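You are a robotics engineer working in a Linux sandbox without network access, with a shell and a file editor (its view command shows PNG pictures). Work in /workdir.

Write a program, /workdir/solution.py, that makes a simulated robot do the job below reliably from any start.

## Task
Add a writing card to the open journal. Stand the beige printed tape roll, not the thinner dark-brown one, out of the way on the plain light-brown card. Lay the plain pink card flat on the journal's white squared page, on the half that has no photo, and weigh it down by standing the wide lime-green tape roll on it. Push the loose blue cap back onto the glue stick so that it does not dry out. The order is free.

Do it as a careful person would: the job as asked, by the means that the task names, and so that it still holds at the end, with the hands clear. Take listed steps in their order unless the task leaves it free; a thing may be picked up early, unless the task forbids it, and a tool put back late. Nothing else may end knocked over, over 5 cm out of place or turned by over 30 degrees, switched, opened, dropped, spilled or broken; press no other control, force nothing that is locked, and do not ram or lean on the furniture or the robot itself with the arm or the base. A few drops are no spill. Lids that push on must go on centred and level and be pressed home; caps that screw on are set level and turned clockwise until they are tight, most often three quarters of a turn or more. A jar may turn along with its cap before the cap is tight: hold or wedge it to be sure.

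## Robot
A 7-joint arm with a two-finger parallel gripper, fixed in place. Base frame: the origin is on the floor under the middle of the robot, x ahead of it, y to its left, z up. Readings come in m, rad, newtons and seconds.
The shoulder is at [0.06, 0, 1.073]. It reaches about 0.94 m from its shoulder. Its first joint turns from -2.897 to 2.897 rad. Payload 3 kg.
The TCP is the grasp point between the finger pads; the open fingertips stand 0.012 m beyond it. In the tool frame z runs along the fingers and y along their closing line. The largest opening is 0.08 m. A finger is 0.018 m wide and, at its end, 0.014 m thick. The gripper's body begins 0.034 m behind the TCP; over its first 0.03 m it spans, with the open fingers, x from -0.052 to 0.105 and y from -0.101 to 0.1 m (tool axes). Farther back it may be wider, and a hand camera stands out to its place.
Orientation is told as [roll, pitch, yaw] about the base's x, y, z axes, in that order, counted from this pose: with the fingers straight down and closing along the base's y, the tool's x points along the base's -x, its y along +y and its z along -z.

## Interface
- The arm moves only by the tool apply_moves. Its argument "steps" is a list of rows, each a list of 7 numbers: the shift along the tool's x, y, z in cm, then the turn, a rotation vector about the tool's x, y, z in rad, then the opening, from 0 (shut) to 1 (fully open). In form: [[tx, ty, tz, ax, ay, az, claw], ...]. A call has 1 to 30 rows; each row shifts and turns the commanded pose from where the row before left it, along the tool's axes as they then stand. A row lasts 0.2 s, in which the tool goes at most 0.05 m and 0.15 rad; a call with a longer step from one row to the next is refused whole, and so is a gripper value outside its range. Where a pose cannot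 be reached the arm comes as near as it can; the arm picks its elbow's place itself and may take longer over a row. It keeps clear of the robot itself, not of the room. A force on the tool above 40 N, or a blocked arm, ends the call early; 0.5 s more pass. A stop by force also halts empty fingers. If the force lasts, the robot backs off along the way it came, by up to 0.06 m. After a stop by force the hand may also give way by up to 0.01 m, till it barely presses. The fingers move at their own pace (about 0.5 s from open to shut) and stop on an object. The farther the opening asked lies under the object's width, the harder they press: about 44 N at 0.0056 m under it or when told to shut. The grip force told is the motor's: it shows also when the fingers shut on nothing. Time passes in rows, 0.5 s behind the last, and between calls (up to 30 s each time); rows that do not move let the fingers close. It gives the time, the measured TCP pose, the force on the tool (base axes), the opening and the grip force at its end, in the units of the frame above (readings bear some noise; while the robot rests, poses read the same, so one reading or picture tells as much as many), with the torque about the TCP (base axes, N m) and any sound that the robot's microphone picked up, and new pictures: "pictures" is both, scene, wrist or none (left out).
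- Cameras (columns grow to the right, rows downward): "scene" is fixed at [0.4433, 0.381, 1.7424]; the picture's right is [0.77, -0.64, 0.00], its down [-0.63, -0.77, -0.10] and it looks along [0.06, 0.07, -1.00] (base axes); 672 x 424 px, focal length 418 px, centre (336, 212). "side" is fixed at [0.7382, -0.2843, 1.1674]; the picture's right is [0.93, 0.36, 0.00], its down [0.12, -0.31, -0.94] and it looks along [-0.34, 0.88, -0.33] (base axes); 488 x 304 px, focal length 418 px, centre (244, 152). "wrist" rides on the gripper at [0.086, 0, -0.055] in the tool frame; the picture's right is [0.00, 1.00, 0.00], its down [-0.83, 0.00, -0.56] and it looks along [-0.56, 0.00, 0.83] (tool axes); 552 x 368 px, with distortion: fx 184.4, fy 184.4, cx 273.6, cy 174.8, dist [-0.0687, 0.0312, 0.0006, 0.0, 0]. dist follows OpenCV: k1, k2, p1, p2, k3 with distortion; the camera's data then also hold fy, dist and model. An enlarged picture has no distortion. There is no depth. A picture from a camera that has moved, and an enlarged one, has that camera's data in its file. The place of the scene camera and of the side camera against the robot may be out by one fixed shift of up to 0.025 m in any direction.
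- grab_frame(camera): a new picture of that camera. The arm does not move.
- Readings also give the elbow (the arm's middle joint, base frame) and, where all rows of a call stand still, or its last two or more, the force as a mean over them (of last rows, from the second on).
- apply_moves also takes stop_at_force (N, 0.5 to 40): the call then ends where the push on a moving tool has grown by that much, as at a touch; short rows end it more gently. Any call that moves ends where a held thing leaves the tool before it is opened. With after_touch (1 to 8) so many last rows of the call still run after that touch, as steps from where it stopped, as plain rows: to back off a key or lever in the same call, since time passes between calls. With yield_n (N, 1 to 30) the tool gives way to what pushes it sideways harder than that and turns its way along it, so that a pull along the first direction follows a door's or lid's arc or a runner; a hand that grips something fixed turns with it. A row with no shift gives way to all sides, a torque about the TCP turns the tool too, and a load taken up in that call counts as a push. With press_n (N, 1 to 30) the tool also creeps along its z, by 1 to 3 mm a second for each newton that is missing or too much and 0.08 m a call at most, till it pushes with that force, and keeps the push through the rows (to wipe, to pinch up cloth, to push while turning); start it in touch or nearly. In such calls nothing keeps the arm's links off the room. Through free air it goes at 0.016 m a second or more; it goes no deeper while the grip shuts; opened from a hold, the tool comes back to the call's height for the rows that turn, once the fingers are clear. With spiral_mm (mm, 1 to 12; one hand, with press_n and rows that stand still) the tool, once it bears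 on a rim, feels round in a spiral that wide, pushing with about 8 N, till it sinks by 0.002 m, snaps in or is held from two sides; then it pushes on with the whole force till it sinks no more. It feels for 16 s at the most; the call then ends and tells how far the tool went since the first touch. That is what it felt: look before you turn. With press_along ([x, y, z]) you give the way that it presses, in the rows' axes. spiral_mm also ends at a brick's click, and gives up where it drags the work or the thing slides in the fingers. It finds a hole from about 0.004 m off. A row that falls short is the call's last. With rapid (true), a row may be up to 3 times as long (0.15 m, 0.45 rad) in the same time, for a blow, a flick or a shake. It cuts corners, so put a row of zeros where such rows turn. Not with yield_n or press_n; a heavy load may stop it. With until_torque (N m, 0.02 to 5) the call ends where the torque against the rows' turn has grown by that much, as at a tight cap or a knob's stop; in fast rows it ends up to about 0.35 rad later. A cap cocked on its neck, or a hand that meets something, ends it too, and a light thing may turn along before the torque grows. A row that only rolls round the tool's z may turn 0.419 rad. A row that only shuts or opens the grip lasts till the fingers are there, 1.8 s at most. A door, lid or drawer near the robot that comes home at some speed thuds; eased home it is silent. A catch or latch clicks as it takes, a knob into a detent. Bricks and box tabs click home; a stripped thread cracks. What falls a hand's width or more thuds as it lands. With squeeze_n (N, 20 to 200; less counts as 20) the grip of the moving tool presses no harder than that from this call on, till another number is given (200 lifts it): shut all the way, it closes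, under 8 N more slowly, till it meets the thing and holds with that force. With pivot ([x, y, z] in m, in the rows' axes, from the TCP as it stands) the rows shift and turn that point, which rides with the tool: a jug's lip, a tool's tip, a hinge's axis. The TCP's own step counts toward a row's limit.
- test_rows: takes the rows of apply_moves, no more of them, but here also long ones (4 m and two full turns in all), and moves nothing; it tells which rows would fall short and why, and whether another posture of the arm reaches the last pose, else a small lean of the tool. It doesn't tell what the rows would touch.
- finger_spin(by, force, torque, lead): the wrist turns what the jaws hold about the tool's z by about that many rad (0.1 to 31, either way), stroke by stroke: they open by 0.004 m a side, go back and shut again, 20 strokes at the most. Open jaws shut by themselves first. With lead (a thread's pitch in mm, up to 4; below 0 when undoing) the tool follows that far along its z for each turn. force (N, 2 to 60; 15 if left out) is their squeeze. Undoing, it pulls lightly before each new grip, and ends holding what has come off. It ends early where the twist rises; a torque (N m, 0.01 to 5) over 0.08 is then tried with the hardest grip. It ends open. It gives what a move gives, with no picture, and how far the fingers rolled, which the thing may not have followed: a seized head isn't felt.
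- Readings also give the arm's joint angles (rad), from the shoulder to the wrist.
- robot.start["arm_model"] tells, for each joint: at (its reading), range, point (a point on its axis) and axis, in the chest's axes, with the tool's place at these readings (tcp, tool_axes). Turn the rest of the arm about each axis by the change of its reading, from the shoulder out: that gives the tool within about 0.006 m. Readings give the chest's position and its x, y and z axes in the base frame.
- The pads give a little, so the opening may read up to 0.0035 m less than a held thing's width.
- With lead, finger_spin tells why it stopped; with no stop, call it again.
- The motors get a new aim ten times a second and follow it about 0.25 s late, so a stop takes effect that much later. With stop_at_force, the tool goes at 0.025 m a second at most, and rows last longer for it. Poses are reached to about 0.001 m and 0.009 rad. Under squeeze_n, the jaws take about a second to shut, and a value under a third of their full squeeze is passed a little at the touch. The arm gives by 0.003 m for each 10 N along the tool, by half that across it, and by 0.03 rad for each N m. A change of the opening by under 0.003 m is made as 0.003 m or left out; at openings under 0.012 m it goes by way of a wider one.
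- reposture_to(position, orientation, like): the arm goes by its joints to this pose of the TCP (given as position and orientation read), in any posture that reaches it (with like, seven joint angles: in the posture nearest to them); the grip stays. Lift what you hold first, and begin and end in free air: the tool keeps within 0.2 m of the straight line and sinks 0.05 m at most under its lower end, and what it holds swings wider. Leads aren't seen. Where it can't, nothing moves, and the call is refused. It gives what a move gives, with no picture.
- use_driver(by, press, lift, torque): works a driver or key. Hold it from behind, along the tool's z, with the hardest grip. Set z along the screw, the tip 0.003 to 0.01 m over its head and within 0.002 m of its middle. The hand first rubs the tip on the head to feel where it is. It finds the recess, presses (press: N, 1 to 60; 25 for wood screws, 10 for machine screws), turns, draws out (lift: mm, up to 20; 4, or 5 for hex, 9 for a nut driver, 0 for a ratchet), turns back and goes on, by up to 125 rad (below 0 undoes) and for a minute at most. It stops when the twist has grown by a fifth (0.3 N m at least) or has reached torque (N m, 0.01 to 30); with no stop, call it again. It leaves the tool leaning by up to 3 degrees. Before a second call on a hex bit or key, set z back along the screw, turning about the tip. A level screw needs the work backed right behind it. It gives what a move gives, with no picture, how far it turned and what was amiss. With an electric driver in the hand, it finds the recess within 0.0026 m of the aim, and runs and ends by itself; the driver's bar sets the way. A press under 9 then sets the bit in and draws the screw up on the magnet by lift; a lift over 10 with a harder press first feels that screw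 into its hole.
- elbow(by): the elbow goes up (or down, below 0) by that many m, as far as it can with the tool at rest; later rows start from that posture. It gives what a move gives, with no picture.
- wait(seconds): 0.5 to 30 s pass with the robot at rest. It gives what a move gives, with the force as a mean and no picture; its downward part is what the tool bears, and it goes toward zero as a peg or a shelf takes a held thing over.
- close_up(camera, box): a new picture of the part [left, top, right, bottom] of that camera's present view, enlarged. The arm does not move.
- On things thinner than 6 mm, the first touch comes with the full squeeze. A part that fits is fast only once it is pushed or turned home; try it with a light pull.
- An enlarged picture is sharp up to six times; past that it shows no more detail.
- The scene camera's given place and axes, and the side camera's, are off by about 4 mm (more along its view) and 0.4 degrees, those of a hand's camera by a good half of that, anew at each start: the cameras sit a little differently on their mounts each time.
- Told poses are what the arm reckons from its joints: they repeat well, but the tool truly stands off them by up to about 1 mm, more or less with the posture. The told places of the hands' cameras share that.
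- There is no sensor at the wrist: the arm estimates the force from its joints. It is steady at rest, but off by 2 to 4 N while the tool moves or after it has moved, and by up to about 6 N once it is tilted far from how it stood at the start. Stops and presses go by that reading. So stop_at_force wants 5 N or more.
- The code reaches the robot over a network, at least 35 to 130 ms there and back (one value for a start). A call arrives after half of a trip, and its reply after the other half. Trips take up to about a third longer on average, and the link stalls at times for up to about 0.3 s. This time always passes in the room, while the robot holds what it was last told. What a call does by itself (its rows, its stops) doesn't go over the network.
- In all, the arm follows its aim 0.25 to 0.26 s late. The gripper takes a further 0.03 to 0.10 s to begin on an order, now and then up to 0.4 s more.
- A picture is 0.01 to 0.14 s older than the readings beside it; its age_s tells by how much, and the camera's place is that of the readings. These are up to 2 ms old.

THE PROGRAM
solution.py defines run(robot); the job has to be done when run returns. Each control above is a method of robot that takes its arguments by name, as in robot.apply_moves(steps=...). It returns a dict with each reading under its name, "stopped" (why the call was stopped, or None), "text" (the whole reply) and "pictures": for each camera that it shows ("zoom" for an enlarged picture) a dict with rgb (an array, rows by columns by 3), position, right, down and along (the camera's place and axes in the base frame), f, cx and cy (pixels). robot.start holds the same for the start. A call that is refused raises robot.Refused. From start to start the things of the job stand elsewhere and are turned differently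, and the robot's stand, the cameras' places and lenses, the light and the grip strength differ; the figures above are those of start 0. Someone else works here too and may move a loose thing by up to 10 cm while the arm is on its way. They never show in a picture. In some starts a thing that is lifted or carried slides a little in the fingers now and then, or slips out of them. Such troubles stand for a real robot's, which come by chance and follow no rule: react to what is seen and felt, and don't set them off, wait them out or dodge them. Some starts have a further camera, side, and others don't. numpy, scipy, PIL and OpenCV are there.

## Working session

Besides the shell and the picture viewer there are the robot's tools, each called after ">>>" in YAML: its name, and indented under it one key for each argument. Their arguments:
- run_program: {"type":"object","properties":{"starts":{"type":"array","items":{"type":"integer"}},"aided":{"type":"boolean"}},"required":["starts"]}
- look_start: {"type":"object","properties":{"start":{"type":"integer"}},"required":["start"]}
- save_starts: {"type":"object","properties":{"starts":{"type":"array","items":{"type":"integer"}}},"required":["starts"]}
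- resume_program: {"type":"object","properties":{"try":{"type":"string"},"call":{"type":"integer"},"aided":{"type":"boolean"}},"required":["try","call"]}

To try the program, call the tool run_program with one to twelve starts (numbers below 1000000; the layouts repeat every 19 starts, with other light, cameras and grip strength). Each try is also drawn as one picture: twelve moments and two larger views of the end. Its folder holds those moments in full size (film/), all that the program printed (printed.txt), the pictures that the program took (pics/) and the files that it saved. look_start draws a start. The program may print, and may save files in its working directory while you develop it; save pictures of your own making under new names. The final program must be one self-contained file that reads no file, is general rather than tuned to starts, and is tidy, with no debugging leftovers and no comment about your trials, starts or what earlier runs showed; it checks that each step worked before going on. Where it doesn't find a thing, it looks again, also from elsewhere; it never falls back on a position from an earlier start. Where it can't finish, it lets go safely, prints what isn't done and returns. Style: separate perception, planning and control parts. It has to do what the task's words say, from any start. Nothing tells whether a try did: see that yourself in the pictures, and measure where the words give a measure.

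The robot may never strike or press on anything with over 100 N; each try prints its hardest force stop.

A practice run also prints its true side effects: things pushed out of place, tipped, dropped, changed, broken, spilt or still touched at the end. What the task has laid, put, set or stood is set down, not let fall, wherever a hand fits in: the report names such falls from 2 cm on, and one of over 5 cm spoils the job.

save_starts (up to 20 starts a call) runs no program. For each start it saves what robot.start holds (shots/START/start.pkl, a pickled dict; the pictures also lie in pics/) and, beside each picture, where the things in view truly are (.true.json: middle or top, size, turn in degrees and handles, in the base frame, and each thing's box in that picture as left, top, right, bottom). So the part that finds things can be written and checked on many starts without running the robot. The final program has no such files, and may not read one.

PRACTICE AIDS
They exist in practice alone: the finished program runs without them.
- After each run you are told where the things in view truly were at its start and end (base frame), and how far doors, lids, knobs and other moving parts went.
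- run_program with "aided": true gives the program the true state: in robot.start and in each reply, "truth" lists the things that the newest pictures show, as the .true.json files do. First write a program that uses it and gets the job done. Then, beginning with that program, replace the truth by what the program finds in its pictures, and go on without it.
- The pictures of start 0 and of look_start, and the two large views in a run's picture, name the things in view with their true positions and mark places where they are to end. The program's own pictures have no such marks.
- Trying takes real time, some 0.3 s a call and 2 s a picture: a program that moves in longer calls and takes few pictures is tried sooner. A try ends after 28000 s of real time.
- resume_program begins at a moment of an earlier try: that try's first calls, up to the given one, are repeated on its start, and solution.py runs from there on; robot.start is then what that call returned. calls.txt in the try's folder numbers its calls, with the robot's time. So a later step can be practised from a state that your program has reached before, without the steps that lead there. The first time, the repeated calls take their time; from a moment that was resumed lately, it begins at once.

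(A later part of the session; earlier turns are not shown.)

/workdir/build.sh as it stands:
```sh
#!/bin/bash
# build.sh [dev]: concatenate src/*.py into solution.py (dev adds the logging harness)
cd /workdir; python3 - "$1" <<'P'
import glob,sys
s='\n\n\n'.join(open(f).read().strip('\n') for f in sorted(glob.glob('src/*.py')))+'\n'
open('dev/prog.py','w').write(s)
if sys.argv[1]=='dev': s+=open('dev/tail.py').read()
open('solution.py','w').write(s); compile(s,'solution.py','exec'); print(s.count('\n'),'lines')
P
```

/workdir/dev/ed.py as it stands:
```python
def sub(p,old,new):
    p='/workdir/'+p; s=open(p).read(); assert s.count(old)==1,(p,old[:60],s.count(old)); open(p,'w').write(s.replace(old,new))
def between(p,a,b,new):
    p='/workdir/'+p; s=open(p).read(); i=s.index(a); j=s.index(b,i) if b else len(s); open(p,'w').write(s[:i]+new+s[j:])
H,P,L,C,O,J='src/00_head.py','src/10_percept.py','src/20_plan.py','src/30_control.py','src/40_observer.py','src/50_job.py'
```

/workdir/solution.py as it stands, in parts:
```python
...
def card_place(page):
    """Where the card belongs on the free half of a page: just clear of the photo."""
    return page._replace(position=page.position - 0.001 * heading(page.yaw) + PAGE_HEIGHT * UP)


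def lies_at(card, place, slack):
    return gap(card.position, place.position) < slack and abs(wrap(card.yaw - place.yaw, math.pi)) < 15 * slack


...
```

```bash
cd /workdir; cat src/50_job.py
```

```text
# ---------------------------------------------------------------- the job

Goal = namedtuple("Goal", "words is_done do needs")
Hold = namedtuple("Hold", "height opening squeeze")     # the TCP over the thing's foot; the opening to take it with
HOLDS = {"beige roll": Hold(0.019, 0.08, 30), "lime roll": Hold(0.025, 0.08, 30),
         "cap": Hold(0.02, 0.055, 40), "glue stick": Hold(0.055, 0.055, 25),
         "capped stick": Hold(STICK_SHOULDER + 0.02, 0.055, 40)}
PARTS = {"capped stick": ("glue stick", "cap")}
HELD_CAP = Cylinder(0.008, 0.02)        # as much of it as surely hides the stick from the hand's camera
CARRY_HEIGHT = 0.03                     # of a carried thing over the desk, where nothing is in its way
ATTEMPTS = 5


class Job:
    def __init__(self, robot):
        self.arm = Arm(robot)
        self.eye = Observer(self.arm)
        self.model = self.arm.model
        self.put_back = None            # sets down what is in the hand
        self.grip_error = 0.0           # by how much it is held higher than planned
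        self.lime_home = None           # where it stood before it was lifted
        self.stick_home = None          # where it stood before it had to make room
        self.cap_handled = False        # since then it may have fallen on its head, or onto the stick
        self.cap_fast = False
        self.lost_at = {}               # where things should have been when the hand came down on them
        self.bad_grips = {name: [] for name in HOLDS}
        self.bad_grabs = []

    def run(self):
        beige = Goal("stand the beige tape roll on the light-brown card",
                     lambda: self.stands_on_card("beige roll", "brown card"),
                     lambda: self.stand_on_card("beige roll", "brown card"), None)
        card = Goal("lay the pink card on the free half of the page", self.card_is_laid, self.lay_card, None)
        lime = Goal("stand the lime tape roll on the pink card",
                    lambda: self.stands_on_card("lime roll", "pink card"),
                    lambda: self.stand_on_card("lime roll", "pink card"), card)
        cap = Goal("push the cap onto the glue stick", self.stick_is_capped, self.cap_stick, None)
        stick = Goal("put the glue stick back in its place", self.stick_is_home,
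                     lambda: self.shift_stick(self.stick_home), None)
        self.prepare()
        undone = self.work([beige, card, lime, cap, stick])
        for words in undone:
            print("Not done:", words)
        if not undone:
            print("All done.")

    def work(self, goals):
        """Go through the goals, then again through those that do not hold; returns, in words, what is left."""
        undone = goals
        for _ in range(3):
            failed = []
            try:
                for goal in undone:
                    if goal.needs in failed or not self.attempt(lambda: self.achieve(goal)):
                        failed.append(goal)
            except Clinging:
                return [goal.words for goal in failed] + ["leave the glue stick in its place, with the hand clear"]
            undone = [goal for goal in goals if not self.attempt(goal.is_done, 2)]
            if not undone:
                break
        self.attempt(self.stand_clear, 2)
        return [goal.words for goal in undone]

    def attempt(self, action, attempts=ATTEMPTS):
        """What the action returns; after a setback the hand is freed and the action is tried again."""
        for _ in range(attempts):
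            try:
                return action()
            except SETBACKS as setback:
                print("Setback:", setback)
                self.recover()
        return None

    @staticmethod
    def achieve(goal):
        if not goal.is_done():
            goal.do()
            if not goal.is_done():
                raise Setback(f"the try to {goal.words} did not work out")
        return True

    def recover(self):
        """Set down what the hand holds, in its place or else on the desk below, and lift the hand clear."""
        for step in (self.put_back, self.lower_load):
            if step and self.arm.holding:
                self.try_once(step)
        self.try_once(lambda: self.arm.open(max(self.arm.opening, min(self.arm.width + 0.01, MAX_OPENING), 0.04)))
        self.try_once(self.stand_clear)
        self.try_once(self.straighten)

    @staticmethod
    def try_once(action):
        try:
            action()
        except SETBACKS as setback:
            print("Setback:", setback)

    def lower_load(self):
        edge = self.eye.edge
        self.arm.shift(max(0.0, 0.05 - (self.arm.pose.position - edge.point) @ edge.inward) * edge.inward, step=0.01)
        self.arm.ease(Pose(at_height(self.arm.pose.position, self.eye.desk + FINGERTIP), self.arm.pose.axes))

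    def stand_clear(self):
        pose = self.arm.pose
        rise = self.eye.desk + HEADROOM + 0.03 + depth_below(pose.axes, hand_boxes(MAX_OPENING)) - pose.position[2]
        if rise > 0:
            self.arm.shift(rise * UP, step=0.02)

    def straighten(self):
        """If the arm has wound itself up, lift the hand well clear and bring the arm into a plain posture."""
        joints, pose = self.arm.reading["joint angles"], self.arm.pose
        if abs(joints[2]) + abs(joints[4]) > 1.0:
            self.try_once(lambda: self.arm.go(Pose(at_height(pose.position, self.eye.desk + 0.25), pose.axes)))
            plain = self.model.from_polar([0.55, self.model.azimuth(pose.position), self.eye.desk + 0.28, 0, 0, 0])
            self.arm.reposture(plain, self.model.plain_posture(plain))

    def mind_stick(self, *places):
        """The glue stick is easily knocked over: before low work near it, see that it still stands where it did."""
        stick = self.eye.places.get(self.stick_name())
        if stick and any(gap(stick.position, place.position) < 0.3 for place in places):
            self.try_once(lambda: self.eye.locate(self.stick_name()))

    def stick_name(self):
        return "capped stick" if self.cap_fast else "glue stick"

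    # -- getting ready

    def prepare(self):
        self.attempt(lambda: self.eye.calibrate_camera("pink card"))
        self.attempt(lambda: self.eye.measure_edge(self.eye.places["pink card"].position), 1)
        for name in ("brown card", "page", "beige roll", "lime roll", "cap", "glue stick"):
            self.attempt(lambda: self.eye.survey(self.eye.locate(name).position), 1)
        self.attempt(self.feel_desk)

    def feel_desk(self):
        card = self.eye.locate("pink card")
        descent = plan_descent(self.model, card.position + FINGERTIP * UP, 0.0, 0.03, self.eye.obstacles("pink card"))
        if descent is None:
            raise Setback("the hand has no room to touch the desk")
        self.arm.opening = 0.03
        self.eye.hover(raised(descent[1], 0.05))
        self.touch(descent[1], 0.012)
        self.eye.correct_height(self.arm.pose.position[2] - FINGERTIP)
        self.stand_clear()

    def touch(self, pose, doubt):
        """Bring the fingertips lightly down on a surface, whose height is known within a doubt."""
        self.arm.approach(raised(pose, doubt))
        if not self.arm.ease(raised(pose, -doubt)):
            raise Setback("the fingers met no ground")

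    # -- standing things

    def plan_move(self, name, target, *around_target):
        """Poses to take a cylinder and to stand it on a point."""
        hold, source = HOLDS[name], self.eye.places[name].position
        ignored = (name, "page", "pink card", "brown card", *PARTS.get(name, ()))
        for spot in (target, source):
            self.eye.survey(spot)
        obstacles = self.eye.obstacles(*ignored), self.eye.obstacles(*ignored, *around_target)
        return plan_transfer(self.model, source + hold.height * UP, target + hold.height * UP, hold.opening,
                             *obstacles, self.bad_grips[name])

    def take(self, name, pose):
        """Grip a cylinder, looking at it from above and again from between the fingers.

        If these close looks lost it before and yet it had not moved, they only count where they find it."""
        hold, cylinder, known = HOLDS[name], CYLINDERS[name], self.eye.places[name]
        misled = name in self.lost_at and gap(self.lost_at.pop(name), known.position) < 0.003
        self.arm.opening = hold.opening
        self.eye.hover(raised(pose, cylinder.height + 0.015))
        try:
            for _ in range(2):
                seen = self.eye.glance(name)
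                if seen and seen.lying == known.lying and gap(seen.position, pose.position) < 0.006:
                    pose = Pose(at_height(seen.position, pose.position[2]), pose.axes)
                elif not misled:
                    self.lost_at[name] = known.position
                    raise Setback(f"the {name} has moved")
                self.arm.approach(pose)
            self.arm.shut(hold.squeeze)
            if abs(self.arm.width - 2 * cylinder.radius) > 0.004:
                self.arm.open(hold.opening)
                raise Setback(f"the fingers missed the {name}")
        except Setback:
            self.bad_grips[name].append(pose)
            raise
        self.grip_error = self.arm.pose.position[2] - pose.position[2]
        self.put_back = lambda: self.set_down(name, pose)

    def carry(self, name, pose):
        """Bring the held cylinder over a pose, as low as is free."""
        hold, cylinder = HOLDS[name], CYLINDERS[name]
        reach = cylinder.radius + 0.01
        boxes = hand_boxes(2 * cylinder.radius) + [((-reach, -reach, -0.01), (reach, reach, hold.height))]
        lowest = max(self.eye.desk + CARRY_HEIGHT + hold.height, pose.position[2] + 0.02)
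        poses = plan_carry(self.model, self.arm.pose, pose, boxes, self.eye.obstacles(name), lowest)
        self.arm.go(poses[0], step=0.015)
        self.arm.go(*poses[1:])
        if self.arm.width < 2 * cylinder.radius - 0.008:
            self.arm.holding = False
            raise Setback(f"the {name} slipped out of the fingers")

    def set_down(self, name, pose):
        if gap(self.arm.pose.position, pose.position) > 0.015:
            self.carry(name, pose)
        self.arm.go(Pose(at_height(pose.position, self.arm.pose.position[2]), pose.axes))
        if self.arm.pose.position[2] < pose.position[2] + 0.018 or not self.arm.feel(raised(pose, 0.018)):
            self.arm.ease(raised(pose, self.grip_error - 0.0005))
        self.arm.open(HOLDS[name].opening)
        self.eye.places[name] = Sighting(pose.position - HOLDS[name].height * UP, 0.0, 0.0)
        self.arm.shift(0.04 * UP, step=0.015)

    def stand_on_card(self, name, card_name):
        card = self.eye.locate(card_name)
        self.mind_stick(card, self.eye.places[name])
        roll = self.eye.locate(name)
        if name == "lime roll" and self.lime_home is None:
            self.lime_home = roll.position
        take, put = self.plan_move(name, card.position)
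        self.take(name, take)
        self.carry(name, short_of(put))
        seen = self.eye.glance(card_name, held=CYLINDERS[name])
        if seen is None or gap(seen.position, card.position) > 0.012:
            raise Setback(f"the {card_name} has moved")
        self.set_down(name, Pose(seen.position + HOLDS[name].height * UP, put.axes))

    def stands_on_card(self, name, card_name):
        roll = self.eye.locate(name)
        card = self.eye.places.get(card_name)
        if card is None or gap(card.position, roll.position) > 0.03:
            return False
        card = self.eye.glance(card_name) or self.eye.locate(card_name)
        offset = np.abs((roll.position - card.position) @ turn(card.yaw * UP))[:2]
        return bool(np.all(offset + CYLINDERS[name].radius < [CARD_LENGTH / 2, CARD_WIDTH / 2]))

    # -- the pink card

    def card_is_laid(self):
        card = self.eye.locate("pink card")
        page = self.eye.places.get("page")
        if page and gap(card.position, page.position) < 0.05:
            page = self.eye.glance("page") or page
        return page is not None and lies_at(card, card_place(page), 0.01)

    def lay_card(self):
        page = self.eye.locate("page")
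        beige, lime = (self.eye.places.get(name) for name in ("beige roll", "lime roll"))
        if beige and gap(beige.position, page.position) < 0.09:
            raise Setback("the beige roll is still on the page")
        if self.lime_home is not None and lime and gap(lime.position, page.position) < 0.09:
            self.eye.locate("lime roll")
            take, put = self.plan_move("lime roll", self.lime_home)
            self.take("lime roll", take)
            self.set_down("lime roll", put)
        if gap(self.eye.places["pink card"].position, page.position) > 0.05:
            self.put_card_down(*self.pinch_card(self.bring_card_to_edge()))
        goal = card_place(self.eye.places["page"])
        self.slide_card([goal], lambda card: lies_at(card, goal, 0.008) or gap(card.position, goal.position) > 0.06,
                        "page")

    def slide_card(self, goals, outcome, *under):
        """Slide the card towards one of the goals, stroke by stroke, till outcome(card) has something to return."""
        edge = self.eye.edge
        card = self.eye.locate("pink card")
        for _ in range(15):
            result = outcome(card)
            if result:
                return result
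            obstacles = self.eye.obstacles("pink card", *under)
            clutter = (lambda points: np.zeros(1)) if under else self.eye.clutter_map()
            strokes = plan_slide(self.model, card, goals, edge, obstacles, clutter) \
                or plan_slide(self.model, card, roomy_goals(card, edge, obstacles), edge, obstacles, clutter)
            if strokes is None:
                raise Setback("there is no free way to slide the pink card")
            self.stroke_card(strokes[0], 0.002 if under else 0.003)
            card = self.eye.glance("pink card") or self.eye.locate("pink card")
        raise Setback("the pink card does not follow the fingers")

    def stroke_card(self, stroke, depth):
        first, last = stroke_poses(stroke)
        self.arm.opening = stroke.grip.opening
        self.eye.hover(raised(first, 0.035))
        seen = self.eye.glance("pink card")
        if seen and gap(seen.position, stroke.start) < 0.005:
            self.touch(first, 0.006)
            self.arm.rub(last, depth)
            done = np.clip(gap(self.arm.pose.position, first.position) / gap(last.position, first.position), 0, 1)
            place = stroke.start + done * (stroke.end - stroke.start)
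            self.eye.places["pink card"] = Sighting(place[:3], place[3], 0.0)
        self.stand_clear()

    def bring_card_to_edge(self):
        """Slide the card till one end overhangs the desk where the hand can get at it."""
        card = self.eye.places["pink card"]
        nearest = min(edge_goals(self.model, self.eye.edge, self.bad_grabs), default=card,
                      key=lambda goal: gap(goal.position, card.position))
        self.mind_stick(card, nearest)
        self.eye.measure_edge(nearest.position)
        edge = self.eye.edge

        def grab(seen):
            return overhangs(seen, edge) and plan_grab(self.model, edge, seen.position, self.bad_grabs)

        return self.slide_card(edge_goals(self.model, edge, self.bad_grabs), grab)

    def pinch_card(self, grab):
        """Take the overhanging card by its faces and lift it; returns the hand's side and the card's free length."""
        arm, edge = self.arm, self.eye.edge
        card = self.eye.places["pink card"]
        yaw = bearing(edge.inward) + wrap(card.yaw - bearing(edge.inward), math.pi)
        forward, axes = heading(yaw), pitched(yaw, 0, grab.side)
        length = ((card.position - edge.point) @ edge.inward + 0.009 + FINGERTIP) + CARD_LENGTH / 2
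        pinch = Pose(card.position + (CARD_LENGTH / 2 - length) * forward + 0.0005 * UP, axes)
        before = Pose(pinch.position - 0.05 * forward, axes)
        arm.opening = 0.04
        self.eye.hover(Pose(before.position + 0.22 * UP, leaning(self.model.azimuth(before.position))))
        try:
            arm.reposture(raised(before, 0.22), grab.joints)
            arm.go(raised(before, 0.07))
            seen = self.eye.glance("pink card")
            if seen and gap(seen.position, card.position) < 0.005:
                arm.go(before, step=0.02)
                arm.approach(pinch)
                arm.shut(40)
        except Setback:
            self.bad_grabs.append(card.position)
            arm.go(Pose(at_height(before.position, arm.pose.position[2]), arm.pose.axes), step=0.01)
            raise
        if not arm.holding:
            raise Setback("the pink card has moved")
        self.put_back = lambda: self.put_card_down(grab.side, length)
        arm.go(raised(pinch, 0.02), step=0.007)
        arm.go(Pose(pinch.position + 0.045 * UP + 0.02 * forward, pitched(yaw, 0.25, grab.side)),
               Pose(pinch.position + 0.095 * UP + 0.03 * forward, pitched(yaw, LAY_PITCH, grab.side)), step=0.015)
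        if self.eye.spot("pink card", card.position):
            arm.holding = False
            raise Setback("the fingers missed the pink card")
        return grab.side, length

    def put_card_down(self, side, length):
        arm, page = self.arm, self.eye.places["page"]
        boxes = hand_boxes(0) + [((-CARD_WIDTH / 2, 0, 0), (CARD_WIDTH / 2, 0, length))]
        for _ in range(3):
            place = card_place(page)
            poses = plan_lay(place, side, length)
            route = plan_carry(self.model, arm.pose, poses[0], boxes, self.eye.obstacles("pink card"),
                               poses[0].position[2] + CARRY_HEIGHT)
            arm.go(route[0], step=0.015)
            arm.go(*route[1:])
            page = self.eye.glance("page", radius=0.11) or page
            if lies_at(card_place(page), place, 0.008):
                break
        if not arm.feel(raised(poses[0], 0.008)):
            arm.ease(poses[0])
        arm.open(MAX_OPENING, 6)
        arm.go(*poses[1:], step=0.003, turn_step=0.04)
        self.eye.places["pink card"] = place
        arm.shift(0.04 * UP, step=0.015)

    # -- the glue stick

    def stick_is_capped(self):
        return self.cap_fast and bool(self.eye.locate("capped stick"))

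    def cap_stick(self):
        arm, eye = self.arm, self.eye
        stick = eye.places.get("glue stick")
        eye.places.pop("capped stick", None)
        try:
            self.seat_cap(self.fetch_cap(eye.locate("glue stick")))
        except NotFound:
            capped = self.cap_handled and stick and eye.inspect("capped stick", stick.position)
            if not capped:
                raise
            self.reseat_cap(capped)
        self.cap_fast = True
        eye.places["capped stick"] = eye.places.pop("glue stick")
        eye.places.pop("cap", None)
        self.let_go_of_stick()
        arm.shift(0.04 * UP, step=0.01)

    def fetch_cap(self, stick):
        """Take the cap and bring it over the stick; returns the pose in which it is to go home."""
        try:
            if self.eye.locate("cap").lying or self.cap_handled:
                self.right_cap()
            take, put = self.plan_move("cap", stick.position + STICK_SHOULDER * UP, "glue stick")
        except NoRoom:
            if gap(self.eye.places["cap"].position, stick.position) < 0.15:
                self.move_stick_aside()
            raise
        self.take("cap", take)
        self.cap_handled = True
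        self.carry("cap", raised(put, 0.015))
        return put

    def seat_cap(self, pose):
        """Lower the held cap over the stick's tip and press it on, till it snaps in or stands a light pull."""
        arm, snaps = self.arm, self.arm.snaps
        for offset in (0.0, 0.0015, -0.0015, 0.003, -0.003):
            home = self.centre_cap(raised(pose, 0.028), offset)
            arm.feel(raised(home, -0.003), step=0.0015)
            if arm.pose.position[2] < home.position[2] + 0.007:
                arm.press_home(snaps)
                if arm.snaps > snaps or self.stick_follows():
                    return
            arm.shift(0.015 * UP, step=0.005)
        raise Setback("the cap does not go home on the stick")

    def reseat_cap(self, stick):
        """The cap has slipped onto the stick: grip it there and see that it is fast."""
        self.eye.places["glue stick"] = self.eye.places["capped stick"] = stick
        pose, _ = self.plan_move("capped stick", stick.position)
        self.take("capped stick", pose)
        if not self.stick_follows():
            self.seat_cap(pose)

    def stick_follows(self):
        """Whether the stick comes along when the cap on it is lifted a little; both are lowered again."""
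        arm, eye, pose = self.arm, self.eye, self.arm.pose
        before = eye.glance("glue stick", held=HELD_CAP) or eye.places["glue stick"]
        arm.shift(0.008 * UP, step=0.004)
        after = eye.glance("glue stick", held=HELD_CAP)
        eye.places["glue stick"] = before
        arm.ease(pose)
        return after is None or gap(after.position, before.position) > 0.003

    def let_go_of_stick(self):
        """If the capped stick clings to a finger, jiggle it loose between the fingers, where it cannot fall over."""
        for _ in range(20):
            if not self.stick_clings():
                return
            print("The glue stick clings to a finger.")
            self.arm.open(2 * CYLINDERS["cap"].radius + 0.004)
            self.arm.jiggle()
        raise Clinging

    def stick_clings(self):
        """Open the fingers, and wider if in doubt: whether the cap keeps going along with one of them."""
        arm = self.arm
        for opening in (HOLDS["cap"].opening, 0.072):
            arm.open(opening)
            if not cap_at_finger(self.eye.wrist_view(arm.pose.position, 0.06), arm.pose, opening):
                return False
        return True

    def move_stick_aside(self):
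        """Make room for the hand at the cap."""
        stick = self.eye.locate("glue stick")
        if self.stick_home is None:
            self.stick_home = stick.position
        self.shift_stick(spot_aside(self.model, stick, self.eye.places["cap"], self.eye.edge,
                                    self.eye.obstacles("glue stick"), self.eye.clutter_map()))

    def shift_stick(self, spot):
        """Move the stick straight to a spot; it is barely lifted, so that it cannot fall far."""
        name = self.stick_name()
        take, put = self.plan_move(name, spot)
        put = Pose(put.position, take.axes)
        self.take(name, take)
        self.put_back = None
        self.arm.go(raised(self.arm.pose, 0.003), raised(put, 0.003), step=0.006)
        self.set_down(name, put)

    def stick_is_home(self):
        return self.stick_home is None or gap(self.eye.locate(self.stick_name()).position, self.stick_home) < 0.02

    def right_cap(self):
        """If the cap, which the hand is looking at, has fallen over, stand it on its open end again."""
        for _ in range(6):
            clutter, mouth = self.eye.clutter_map(), self.eye.cap_mouth()
            if mouth[2] < -0.5:
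                return
            take, put = plan_righting(self.model, self.eye.places["cap"], mouth, HOLDS["cap"], self.eye.edge,
                                      self.eye.obstacles("cap", "pink card", "brown card"), clutter)
            self.cap_handled = True
            self.take("cap", take)
            self.carry("cap", put)
            self.set_down("cap", put)
            self.straighten()
            self.eye.locate("cap")
        raise Setback("the cap does not come to stand")

    def centre_cap(self, pose, offset):
        """Bring the held cap over the stick, but for an offset along the camera's view; returns its pose at home."""
        arm, eye = self.arm, self.eye
        arm.go(pose, step=0.01)
        level = turn(bearing(pose.axes[:, 1]) * UP - math.pi / 2 * UP)
        for _ in range(6):
            cap, share = fit_held_cap(eye.wrist_view(arm.pose.position - 0.008 * UP, 0.03),
                                      Pose(arm.pose.position - (HOLDS["cap"].height + self.grip_error) * UP, level))
            stick = eye.glance("glue stick", held=HELD_CAP)
            if stick is None or share < 0.3:
                raise Setback("the cap and the glue stick are not to be seen together")
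            miss = stick.position + STICK_SHOULDER * UP + offset * level[:, 0] - cap
            if math.hypot(*miss[:2]) < 0.0012:
                return Pose(arm.pose.position + miss, pose.axes)
            arm.go(Pose(arm.pose.position + miss * [1, 1, 0], pose.axes), step=0.005)
        raise Setback("the cap does not come to rest over the glue stick")


def run(robot):
    Job(robot).run()
```

```bash
cd /workdir; cat src/40_observer.py; cat src/00_head.py
```

```text
# ---------------------------------------------------------------- looking about

# A thing's radius and middle height; the scores from which a sighting may be the thing, and surely is.
Look = namedtuple("Look", "size height likely sure")
LOOKS = {"pink card": Look(0.064, 0, 0.2, 0.4), "brown card": Look(0.064, 0, 0.2, 0.65),
         "page": Look(0.13, 0, 0.25, 0.41), "beige roll": Look(0.03, 0.012, 0.18, 0.29),
         "lime roll": Look(0.035, 0.016, 0.25, 0.3), "cap": Look(0.02, 0.014, 0.4, 0.4),
         "glue stick": Look(0.04, 0.04, 0.25, 0.42), "capped stick": Look(0.045, 0.046, 0.3, 0.65)}
HEADROOM = 0.11                         # over the desk, the hand travels above all that stands within reach
REACH = 0.93
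FIXED_CAMERA_DOUBT = 0.05               # by how much a place seen from a fixed camera may be off
LOOKOUTS = [(offset, 0.68) for offset in (0.0, -0.4, -0.8, -1.2, 0.4, 0.8, 1.2)] \
    + [(offset, 0.45) for offset in (1.1, 0.55, 0.0, -0.55, -1.1)]      # bearing from the journal's, and radius


class Observer:
    """Points the cameras at things, and remembers where each was last seen."""

    def __init__(self, arm):
        self.arm, self.model = arm, arm.model
        self.pictures = arm.robot.start["pictures"]
        self.lens, self.lens_pose = View(self.pictures["wrist"]), arm.pose
        self.camera_error = np.zeros(3)         # of the wrist camera's told place, in the tool's axes
        self.desk = DESK_HEIGHT
        self.edge = find_desk_edge(View(self.pictures["scene"]), self.desk)
        self.edge_doubt = FIXED_CAMERA_DOUBT
        self.places = {}
        self.surveyed, self.bystanders = [], np.empty((0, 3))       # spots; points on other things that stand there

    def on_desk(self, points, doubt):
        return ((points - self.edge.point) @ self.edge.inward > -doubt) \
            & (np.linalg.norm((points - self.model.shoulder)[..., :2], axis=-1) < REACH)

    def ground(self, point):
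        """The point below this one on the desk, or on the journal."""
        page = self.places.get("page")
        local = page and ((point - page.position) @ turn(page.yaw * UP))[:2]
        on_journal = page and np.all((local > JOURNAL[0]) & (local < JOURNAL[1]))
        return at_height(point, self.desk + (PAGE_HEIGHT if on_journal else 0))

    def hover(self, pose):
        self.arm.travel(pose, self.desk + HEADROOM)

    def wrist_view(self, target=None, radius=0.0, held=None, blockers=()):
        """A picture from the hand, enlarged round a target if one is given."""
        pose, box, size = self.arm.pose, None, np.array([self.lens.width, self.lens.height])
        if target is not None:
            local = (ball(target, radius) - pose.position) @ pose.axes
            pixels = np.clip(self.lens.project(self.lens_pose.position + local @ self.lens_pose.axes.T), 0, size)
            extent = size * max(np.max(np.ptp(pixels, axis=0) / size), 1 / 6)
            if extent[0] < 0.9 * size[0]:
                corner = np.clip((pixels.min(0) + pixels.max(0) - extent) / 2, 0, size - extent)
                box = [int(value) for value in (*corner, *(corner + extent))]
        return View(self.arm.picture("wrist", box), pose.axes @ self.camera_error,
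                    [*hand_blockers(pose, self.arm.width, held), *blockers])

    def recognise(self, view, name, near, radius, expected=None):
        """The thing's exact place in a close view, or None. Where it is expected, its outline alone will do."""
        fits = []
        if expected:
            sighting, share = refine(view, name, expected)
            if share > 0.7:
                return sighting
            fits.append((share if share > 0.5 else 0, sighting))
        ground = at_height(near, self.desk) if name == "page" else self.ground(near)
        for rough in find_shape(view, SHAPES[name], ground, radius, partial(self.on_desk, doubt=self.edge_doubt)):
            away = heading(bearing(rough.position - view.origin))
            for shift in (0.0, -0.005, 0.005):
                if rough.score > LOOKS[name].likely and all(share < 0.7 for share, _ in fits):
                    fits.append(refine(view, name, rough._replace(position=rough.position + shift * away))[::-1])
        share, sighting = max(fits, key=lambda fit: fit[0], default=(0, None))
        return sighting if share > 0.3 else None

    def spot(self, name, near, radius=0.02, held=None, expected=None):
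        """Look for a thing near a place, without moving; None if it is not there.

        The lime roll is left out of views of the page, where it could pass for a part of the dark photo."""
        lime = self.places.get("lime roll") if name == "page" else None
        view = self.wrist_view(near + LOOKS[name].height * UP, LOOKS[name].size + radius + 0.015, held,
                               [lime.position + hull(CYLINDERS["lime roll"], 0.004)] if lime else [])
        return self.recognise(view, name, near, radius, expected)

    def glance(self, name, radius=0.02, held=None):
        """Look for a thing at its last place, without moving; None if it is not there."""
        known = self.places[name]
        sighting = self.spot(name, known.position, radius, held, known)
        if sighting:
            self.places[name] = sighting
        return sighting

    def convinces(self, name, sighting):
        """Whether a sighting is sure, or else lies where the thing was before."""
        known = self.places.get(name)
        return sighting is not None and (sighting.score > LOOKS[name].sure
                                         or known is not None and gap(known.position, sighting.position) < 0.02)

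    def behind_stick(self, point, twist):
        """Whether the glue stick hides a point from the hand above it, twisted like this."""
        stick = self.places.get("glue stick")
        if stick is None:
            return False
        beyond, aside, _ = (point - stick.position) @ turn((self.model.azimuth(point) + twist) * UP)
        return bool(0 < beyond < 0.07 and abs(aside) < 0.03)

    def inspect(self, name, guess):
        """Go and look for a thing from above a place, and follow it if it lies off to one side."""
        for _ in range(3):
            twist = 0.0 if name.endswith("stick") else min((0.0, 1.5, -1.5), key=lambda t: self.behind_stick(guess, t))
            back = LOOKS[name].height * heading(self.model.azimuth(guess) + twist)      # so that its flank shows
            pose = self.model.viewpoint(at_height(guess - back, self.desk), 0.15, twist)
            if pose is None:
                return None
            self.hover(pose)
            sighting = self.spot(name, guess, 0.035)
            if not self.convinces(name, sighting):
                sighting = self.spot(name, guess, 0.13) or sighting
            if sighting is None or gap(sighting.position, guess) < 0.03:
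                return sighting
            guess = sighting.position
        return None

    def wide_views(self, name):
        """Pictures of the whole desk: from the fixed cameras, then from the hand at one lookout after another."""
        fixed = [camera for camera in ("scene", "side") if camera in self.pictures]
        if name.endswith("stick"):
            fixed.reverse()
        if name not in self.places:
            yield from (View(self.pictures[camera]) for camera in fixed)
        yield from (View(self.arm.picture(camera)) for camera in fixed)
        page = self.places.get("page")
        middle = self.model.azimuth(page.position) if page else bearing(self.edge.inward)
        for offset, radius in LOOKOUTS:
            target = at_height(self.model.shoulder + (radius + 0.1) * heading(middle + offset), self.desk)
            if (target - self.edge.point) @ self.edge.inward > -0.1:
                self.hover(self.model.from_polar([radius, middle + offset, self.desk + 0.2, 0, 0, -0.1]))
                yield self.wrist_view(target, 0.2)
                if radius == LOOKOUTS[0][1]:
                    yield View(self.arm.picture("scene"))

    def guesses(self, name):
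        if name in self.places:
            yield self.places[name].position
        for view in self.wide_views(name):
            for sighting in find_shape(view, SHAPES[name], at_height(self.model.shoulder, self.desk), REACH,
                                       partial(self.on_desk, doubt=FIXED_CAMERA_DOUBT), 2):
                if sighting.score > 0.6 * LOOKS[name].likely:
                    yield sighting.position
        if name == "cap" and "glue stick" in self.places:
            stick = self.places["glue stick"].position
            yield stick + 0.03 * heading(self.model.azimuth(stick))

    def locate(self, name):
        """Look at a thing from close by; if it is not where it was, search the desk for it."""
        sighting = self.search(name)
        if sighting is None:
            self.places.pop(name, None)
            raise NotFound(f"the {name} is nowhere to be seen")
        self.places[name] = sighting
        return sighting

    def search(self, name):
        """The first sighting that convinces; if the whole desk offers none, the best one, seen once more."""
        tried, doubtful = [], []
        for guess in self.guesses(name):
            if all(gap(guess, other) > 0.025 for other in tried):
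                tried.append(guess)
                sighting = self.inspect(name, guess)
                if self.convinces(name, sighting):
                    return sighting
                if sighting:
                    doubtful.append(sighting)
        return self.inspect(name, max(doubtful, key=lambda seen: seen.score).position) if doubtful else None

    def survey(self, spot):
        """Map what else stands round a spot, from three places of the hand high above it."""
        ground = at_height(spot, self.desk)
        pose = self.model.viewpoint(ground, 0.27)
        if pose is None or any(gap(spot, other) < 0.03 for other in self.surveyed):
            return
        views = []
        for shift in (0 * UP, 0.05 * pose.axes[:, 1], -0.05 * heading(self.model.azimuth(spot))):
            self.hover(Pose(pose.position + shift, pose.axes))
            views.append(self.wrist_view(ground, 0.2))
        self.surveyed.append(spot)
        points = np.vstack([self.bystanders, find_standing(views, ground)])
        self.bystanders = apart_from(np.unique(np.round(points / 0.005), axis=0) * 0.005, self.places)

    def obstacles(self, *without):
        """Points on all that has been seen on the desk, but for the named things."""
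        self.bystanders = apart_from(self.bystanders, self.places)
        return np.vstack([obstacle_points(self.places, without), self.bystanders])

    def cap_mouth(self):
        """The direction in which the open end of the cap points."""
        cap, obstacles = self.places["cap"], self.obstacles("cap")
        for pose in peek_poses(self.model, cap, obstacles) if cap.lying else [self.arm.pose]:
            self.hover(pose)
            view = self.wrist_view(cap.position + LOOKS["cap"].height * UP, 0.04)
            seen = self.recognise(view, "cap", cap.position, 0.02, cap)
            if seen and seen.lying == cap.lying:
                return cap_frame(seen).axes[:, 2] * (1 if shows_bore(view, seen) else -1)
        raise NoRoom("there is no clear view of the cap's end")

    def measure_edge(self, near):
        """Take a close look at the desk's edge beside a place."""
        inside = (near - self.edge.point) @ self.edge.inward
        for depth in (0.13, 0.17):
            pose = self.model.viewpoint(at_height(near + (depth - inside) * self.edge.inward, self.desk), 0.2)
            if pose is None:
                continue
            self.hover(pose)
            edge = self.edge._replace(point=at_height(self.edge.point, self.desk))
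            edge, share = fit_desk_edge(self.wrist_view(), edge, near, 0.2)
            if share > 0.35:
                self.edge, self.edge_doubt = edge, 0.005
                return
        raise Setback("the desk's edge is not to be made out")

    def clutter_map(self):
        """A function that rates points from 0, bare desk as the hand now sees it, to 1."""
        view = self.wrist_view()
        covered = view.clear * (1 - np.maximum(view.colour("desk"), cv2.dilate(view.colour("pink"), np.ones((5, 5)))))
        return lambda points: view.read(covered, view.project(points)) \
            * ((points - self.edge.point) @ self.edge.inward > 0.01)

    def calibrate_camera(self, name):
        """Find how far the wrist camera sits off its told place, from a card seen with the hand twisted three ways."""
        card = self.locate(name)
        equations, measured = [], []
        for twist in (-1.5, 0.05, 1.6):
            self.hover(Pose(card.position + 0.14 * UP, leaning(self.model.azimuth(card.position) + twist)))
            view = self.wrist_view(card.position, 0.1)
            seen = self.recognise(view, name, card.position, 0.02)
            if seen is None:
                raise Setback(f"the {name} has moved")
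            measured.append(fit_card(view, seen, view.red, free_height=True)[0].position)
            equations.append(np.hstack([np.eye(2), -self.arm.pose.axes[:2, :2]]))
        equations, targets = np.vstack(equations), np.array(measured)[:, :2].ravel()
        solution = np.linalg.lstsq(equations, targets, rcond=None)[0]
        if np.abs(equations @ solution - targets).max() > 0.001 or np.abs(solution[2:]).max() > 0.012:
            raise Setback(f"the {name} has moved")
        self.camera_error[:2] += solution[2:]
        self.desk = np.mean(measured, 0)[2]
        self.places[name] = card._replace(position=at_height(solution, self.desk))

    def correct_height(self, felt):
        """The desk was felt at this height; what the wrist camera made of it was off by the difference."""
        rise = felt - self.desk
        self.camera_error[2] -= rise
        self.places = {name: seen._replace(position=seen.position + rise * UP) for name, seen in self.places.items()}
        self.edge = self.edge._replace(point=at_height(self.edge.point, felt))
        self.desk = felt
"""Add a writing card to the open journal and cap the glue stick.

Parts: geometry, perception (pictures -> places of things), planning (places ->
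poses and routes), control (poses -> robot calls) and the job itself.
Lengths are in metres and angles in radians, in the robot's base frame.
"""
import math
from collections import namedtuple
from functools import partial

import cv2
import numpy as np
from scipy.optimize import least_squares
from scipy.spatial.transform import Rotation

Cylinder = namedtuple("Cylinder", "radius height")

DESK_HEIGHT = 0.75                      # nominal; the hand measures it by touch
CARD_LENGTH, CARD_WIDTH = 0.102, 0.076
PAGE_HEIGHT = 0.004                     # of the squared page over the desk
PHOTO_LENGTH, PHOTO_WIDTH = 0.100, 0.074
PHOTO_OFFSET, PHOTO_TURN = 0.103, -0.028    # the photo against the middle of the free half
BORE_RADIUS = 0.015                     # of the tape rolls
CAP_RIMS = (0.0125, 0.0119)             # the radii of the cap's chamfered rims, below and above
STICK_SHOULDER = 0.065                  # the cap's rim rests here when it is home
STICK_BANDS = (0.013, 0.060)            # the dark label lies between these heights
CYLINDERS = {"beige roll": Cylinder(0.023, 0.025), "lime roll": Cylinder(0.0275, 0.032),
             "cap": Cylinder(0.0131, 0.028), "glue stick": Cylinder(0.0131, 0.081),
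             "capped stick": Cylinder(0.0131, 0.093)}
JOURNAL = np.array([(-0.06, -0.165), (0.165, 0.055)])   # its corners, from the middle of the free half

FINGERTIP = 0.0125                      # beyond the TCP
MAX_OPENING = 0.08
UP = np.array([0.0, 0.0, 1.0])


class Setback(Exception):
    """A step did not go as planned; it may be tried again."""


class NotFound(Setback):
    """A thing is nowhere to be seen."""


class NoRoom(Setback):
    """The hand cannot get at a thing."""


class Clinging(Exception):
    """The glue stick stays on a finger, so the hand must not move on."""


SETBACKS = (Setback, LookupError, ValueError)       # also a thing that was never seen, or a fit that fails


# ---------------------------------------------------------------- geometry

Pose = namedtuple("Pose", "position axes")
FINGERS_DOWN = np.diag([-1.0, 1.0, -1.0])


def turn(vector):
    return Rotation.from_rotvec(np.asarray(vector, float)).as_matrix()


def turn_between(axes_from, axes_to):
    """The rotation vector, in the first axes, that leads to the second."""
    return Rotation.from_matrix(axes_from.T @ axes_to).as_rotvec()


def heading(angle):
    return np.array([math.cos(angle), math.sin(angle), 0.0])


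def bearing(vector):
    return math.atan2(vector[1], vector[0])


def wrap(angle, period=2 * math.pi):
    return (angle + period / 2) % period - period / 2


def gap(a, b):
    """Level distance between two points."""
    return math.hypot(a[0] - b[0], a[1] - b[1])


def at_height(point, z):
    return np.array([point[0], point[1], z])


def ramp(value, zero, one):
    return np.clip((value - zero) / (one - zero), 0.0, 1.0)


def grid(xs, ys, zs=(0.0,)):
    return np.stack(np.meshgrid(xs, ys, zs, indexing="ij"), -1).reshape(-1, 3)


def arcs(radii, heights, first=-180, last=165, count=24):
    """Points on level circles round the z axis, between two angles given in degrees."""
    r, z, a = grid(radii, heights, np.radians(np.linspace(first, last, count))).T
    return np.stack([r * np.cos(a), r * np.sin(a), z], -1)


def rim(length, width, count=7):
    """Points round a level rectangle and their outward normals."""
    s = np.linspace(-0.42, 0.42, count)
    ends, sides = grid([-length / 2, length / 2], s * width), grid(s * length, [-width / 2, width / 2])
    return np.vstack([ends, sides]), np.vstack([np.sign(ends) * [1, 0, 0], np.sign(sides) * [0, 1, 0]])


def hull(cylinder, margin):
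    return arcs([cylinder.radius + margin], [0, cylinder.height + margin])


def ball(centre, radius):
    return centre + radius * np.vstack([np.eye(3), -np.eye(3)])


def placed(points, position, yaw):
    """Local points, turned about z and shifted; position and yaw may be arrays of many places."""
    cos, sin = np.cos(yaw)[..., None], np.sin(yaw)[..., None]
    x, y, z = points.T
    turned = np.stack([cos * x - sin * y, sin * x + cos * y, z + 0 * cos], -1)
    return turned + np.asarray(position)[..., None, :]
```

```bash
cd /workdir; python3 - <<'P'
import sys; sys.path.insert(0,'dev')
from ed import *
sub(J,"lies_at(card, card_place(page), 0.01)","lies_at(card, card_place(page), 0.013)")
P
./build.sh; awk 'length>120' solution.py; python3 -c "import solution"; cp solution.py dev/clean_v5.py; rm -rf dev/src_v5; cp -r src dev/src_v5; grep -n "def lies_at" -A8 solution.py; grep -n "def card_place" -A8 solution.py
```

```text
1955 lines
908:def lies_at(card, place, slack):
909-    return gap(card.position, place.position) < slack and abs(wrap(card.yaw - place.yaw, math.pi)) < 15 * slack
910-
911-
912-def plan_grab(model, edge, near, shunned):
913-    """How the hand, held level, can pinch a card that overhangs the edge near this point; or None."""
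914-    point = near - ((near - edge.point) @ edge.inward) * edge.inward
915-    along = (point - model.shoulder) @ np.cross(edge.inward, UP)
916-    if not 0.33 <= abs(along) <= 0.62 or any(gap(point, other) < 0.04 for other in shunned):
903:def card_place(page):
904-    """Where the card belongs on the free half of a page: just clear of the photo."""
905-    return page._replace(position=page.position - 0.001 * heading(page.yaw) + PAGE_HEIGHT * UP)
906-
907-
908-def lies_at(card, place, slack):
909-    return gap(card.position, place.position) < slack and abs(wrap(card.yaw - place.yaw, math.pi)) < 15 * slack
910-
911-
```

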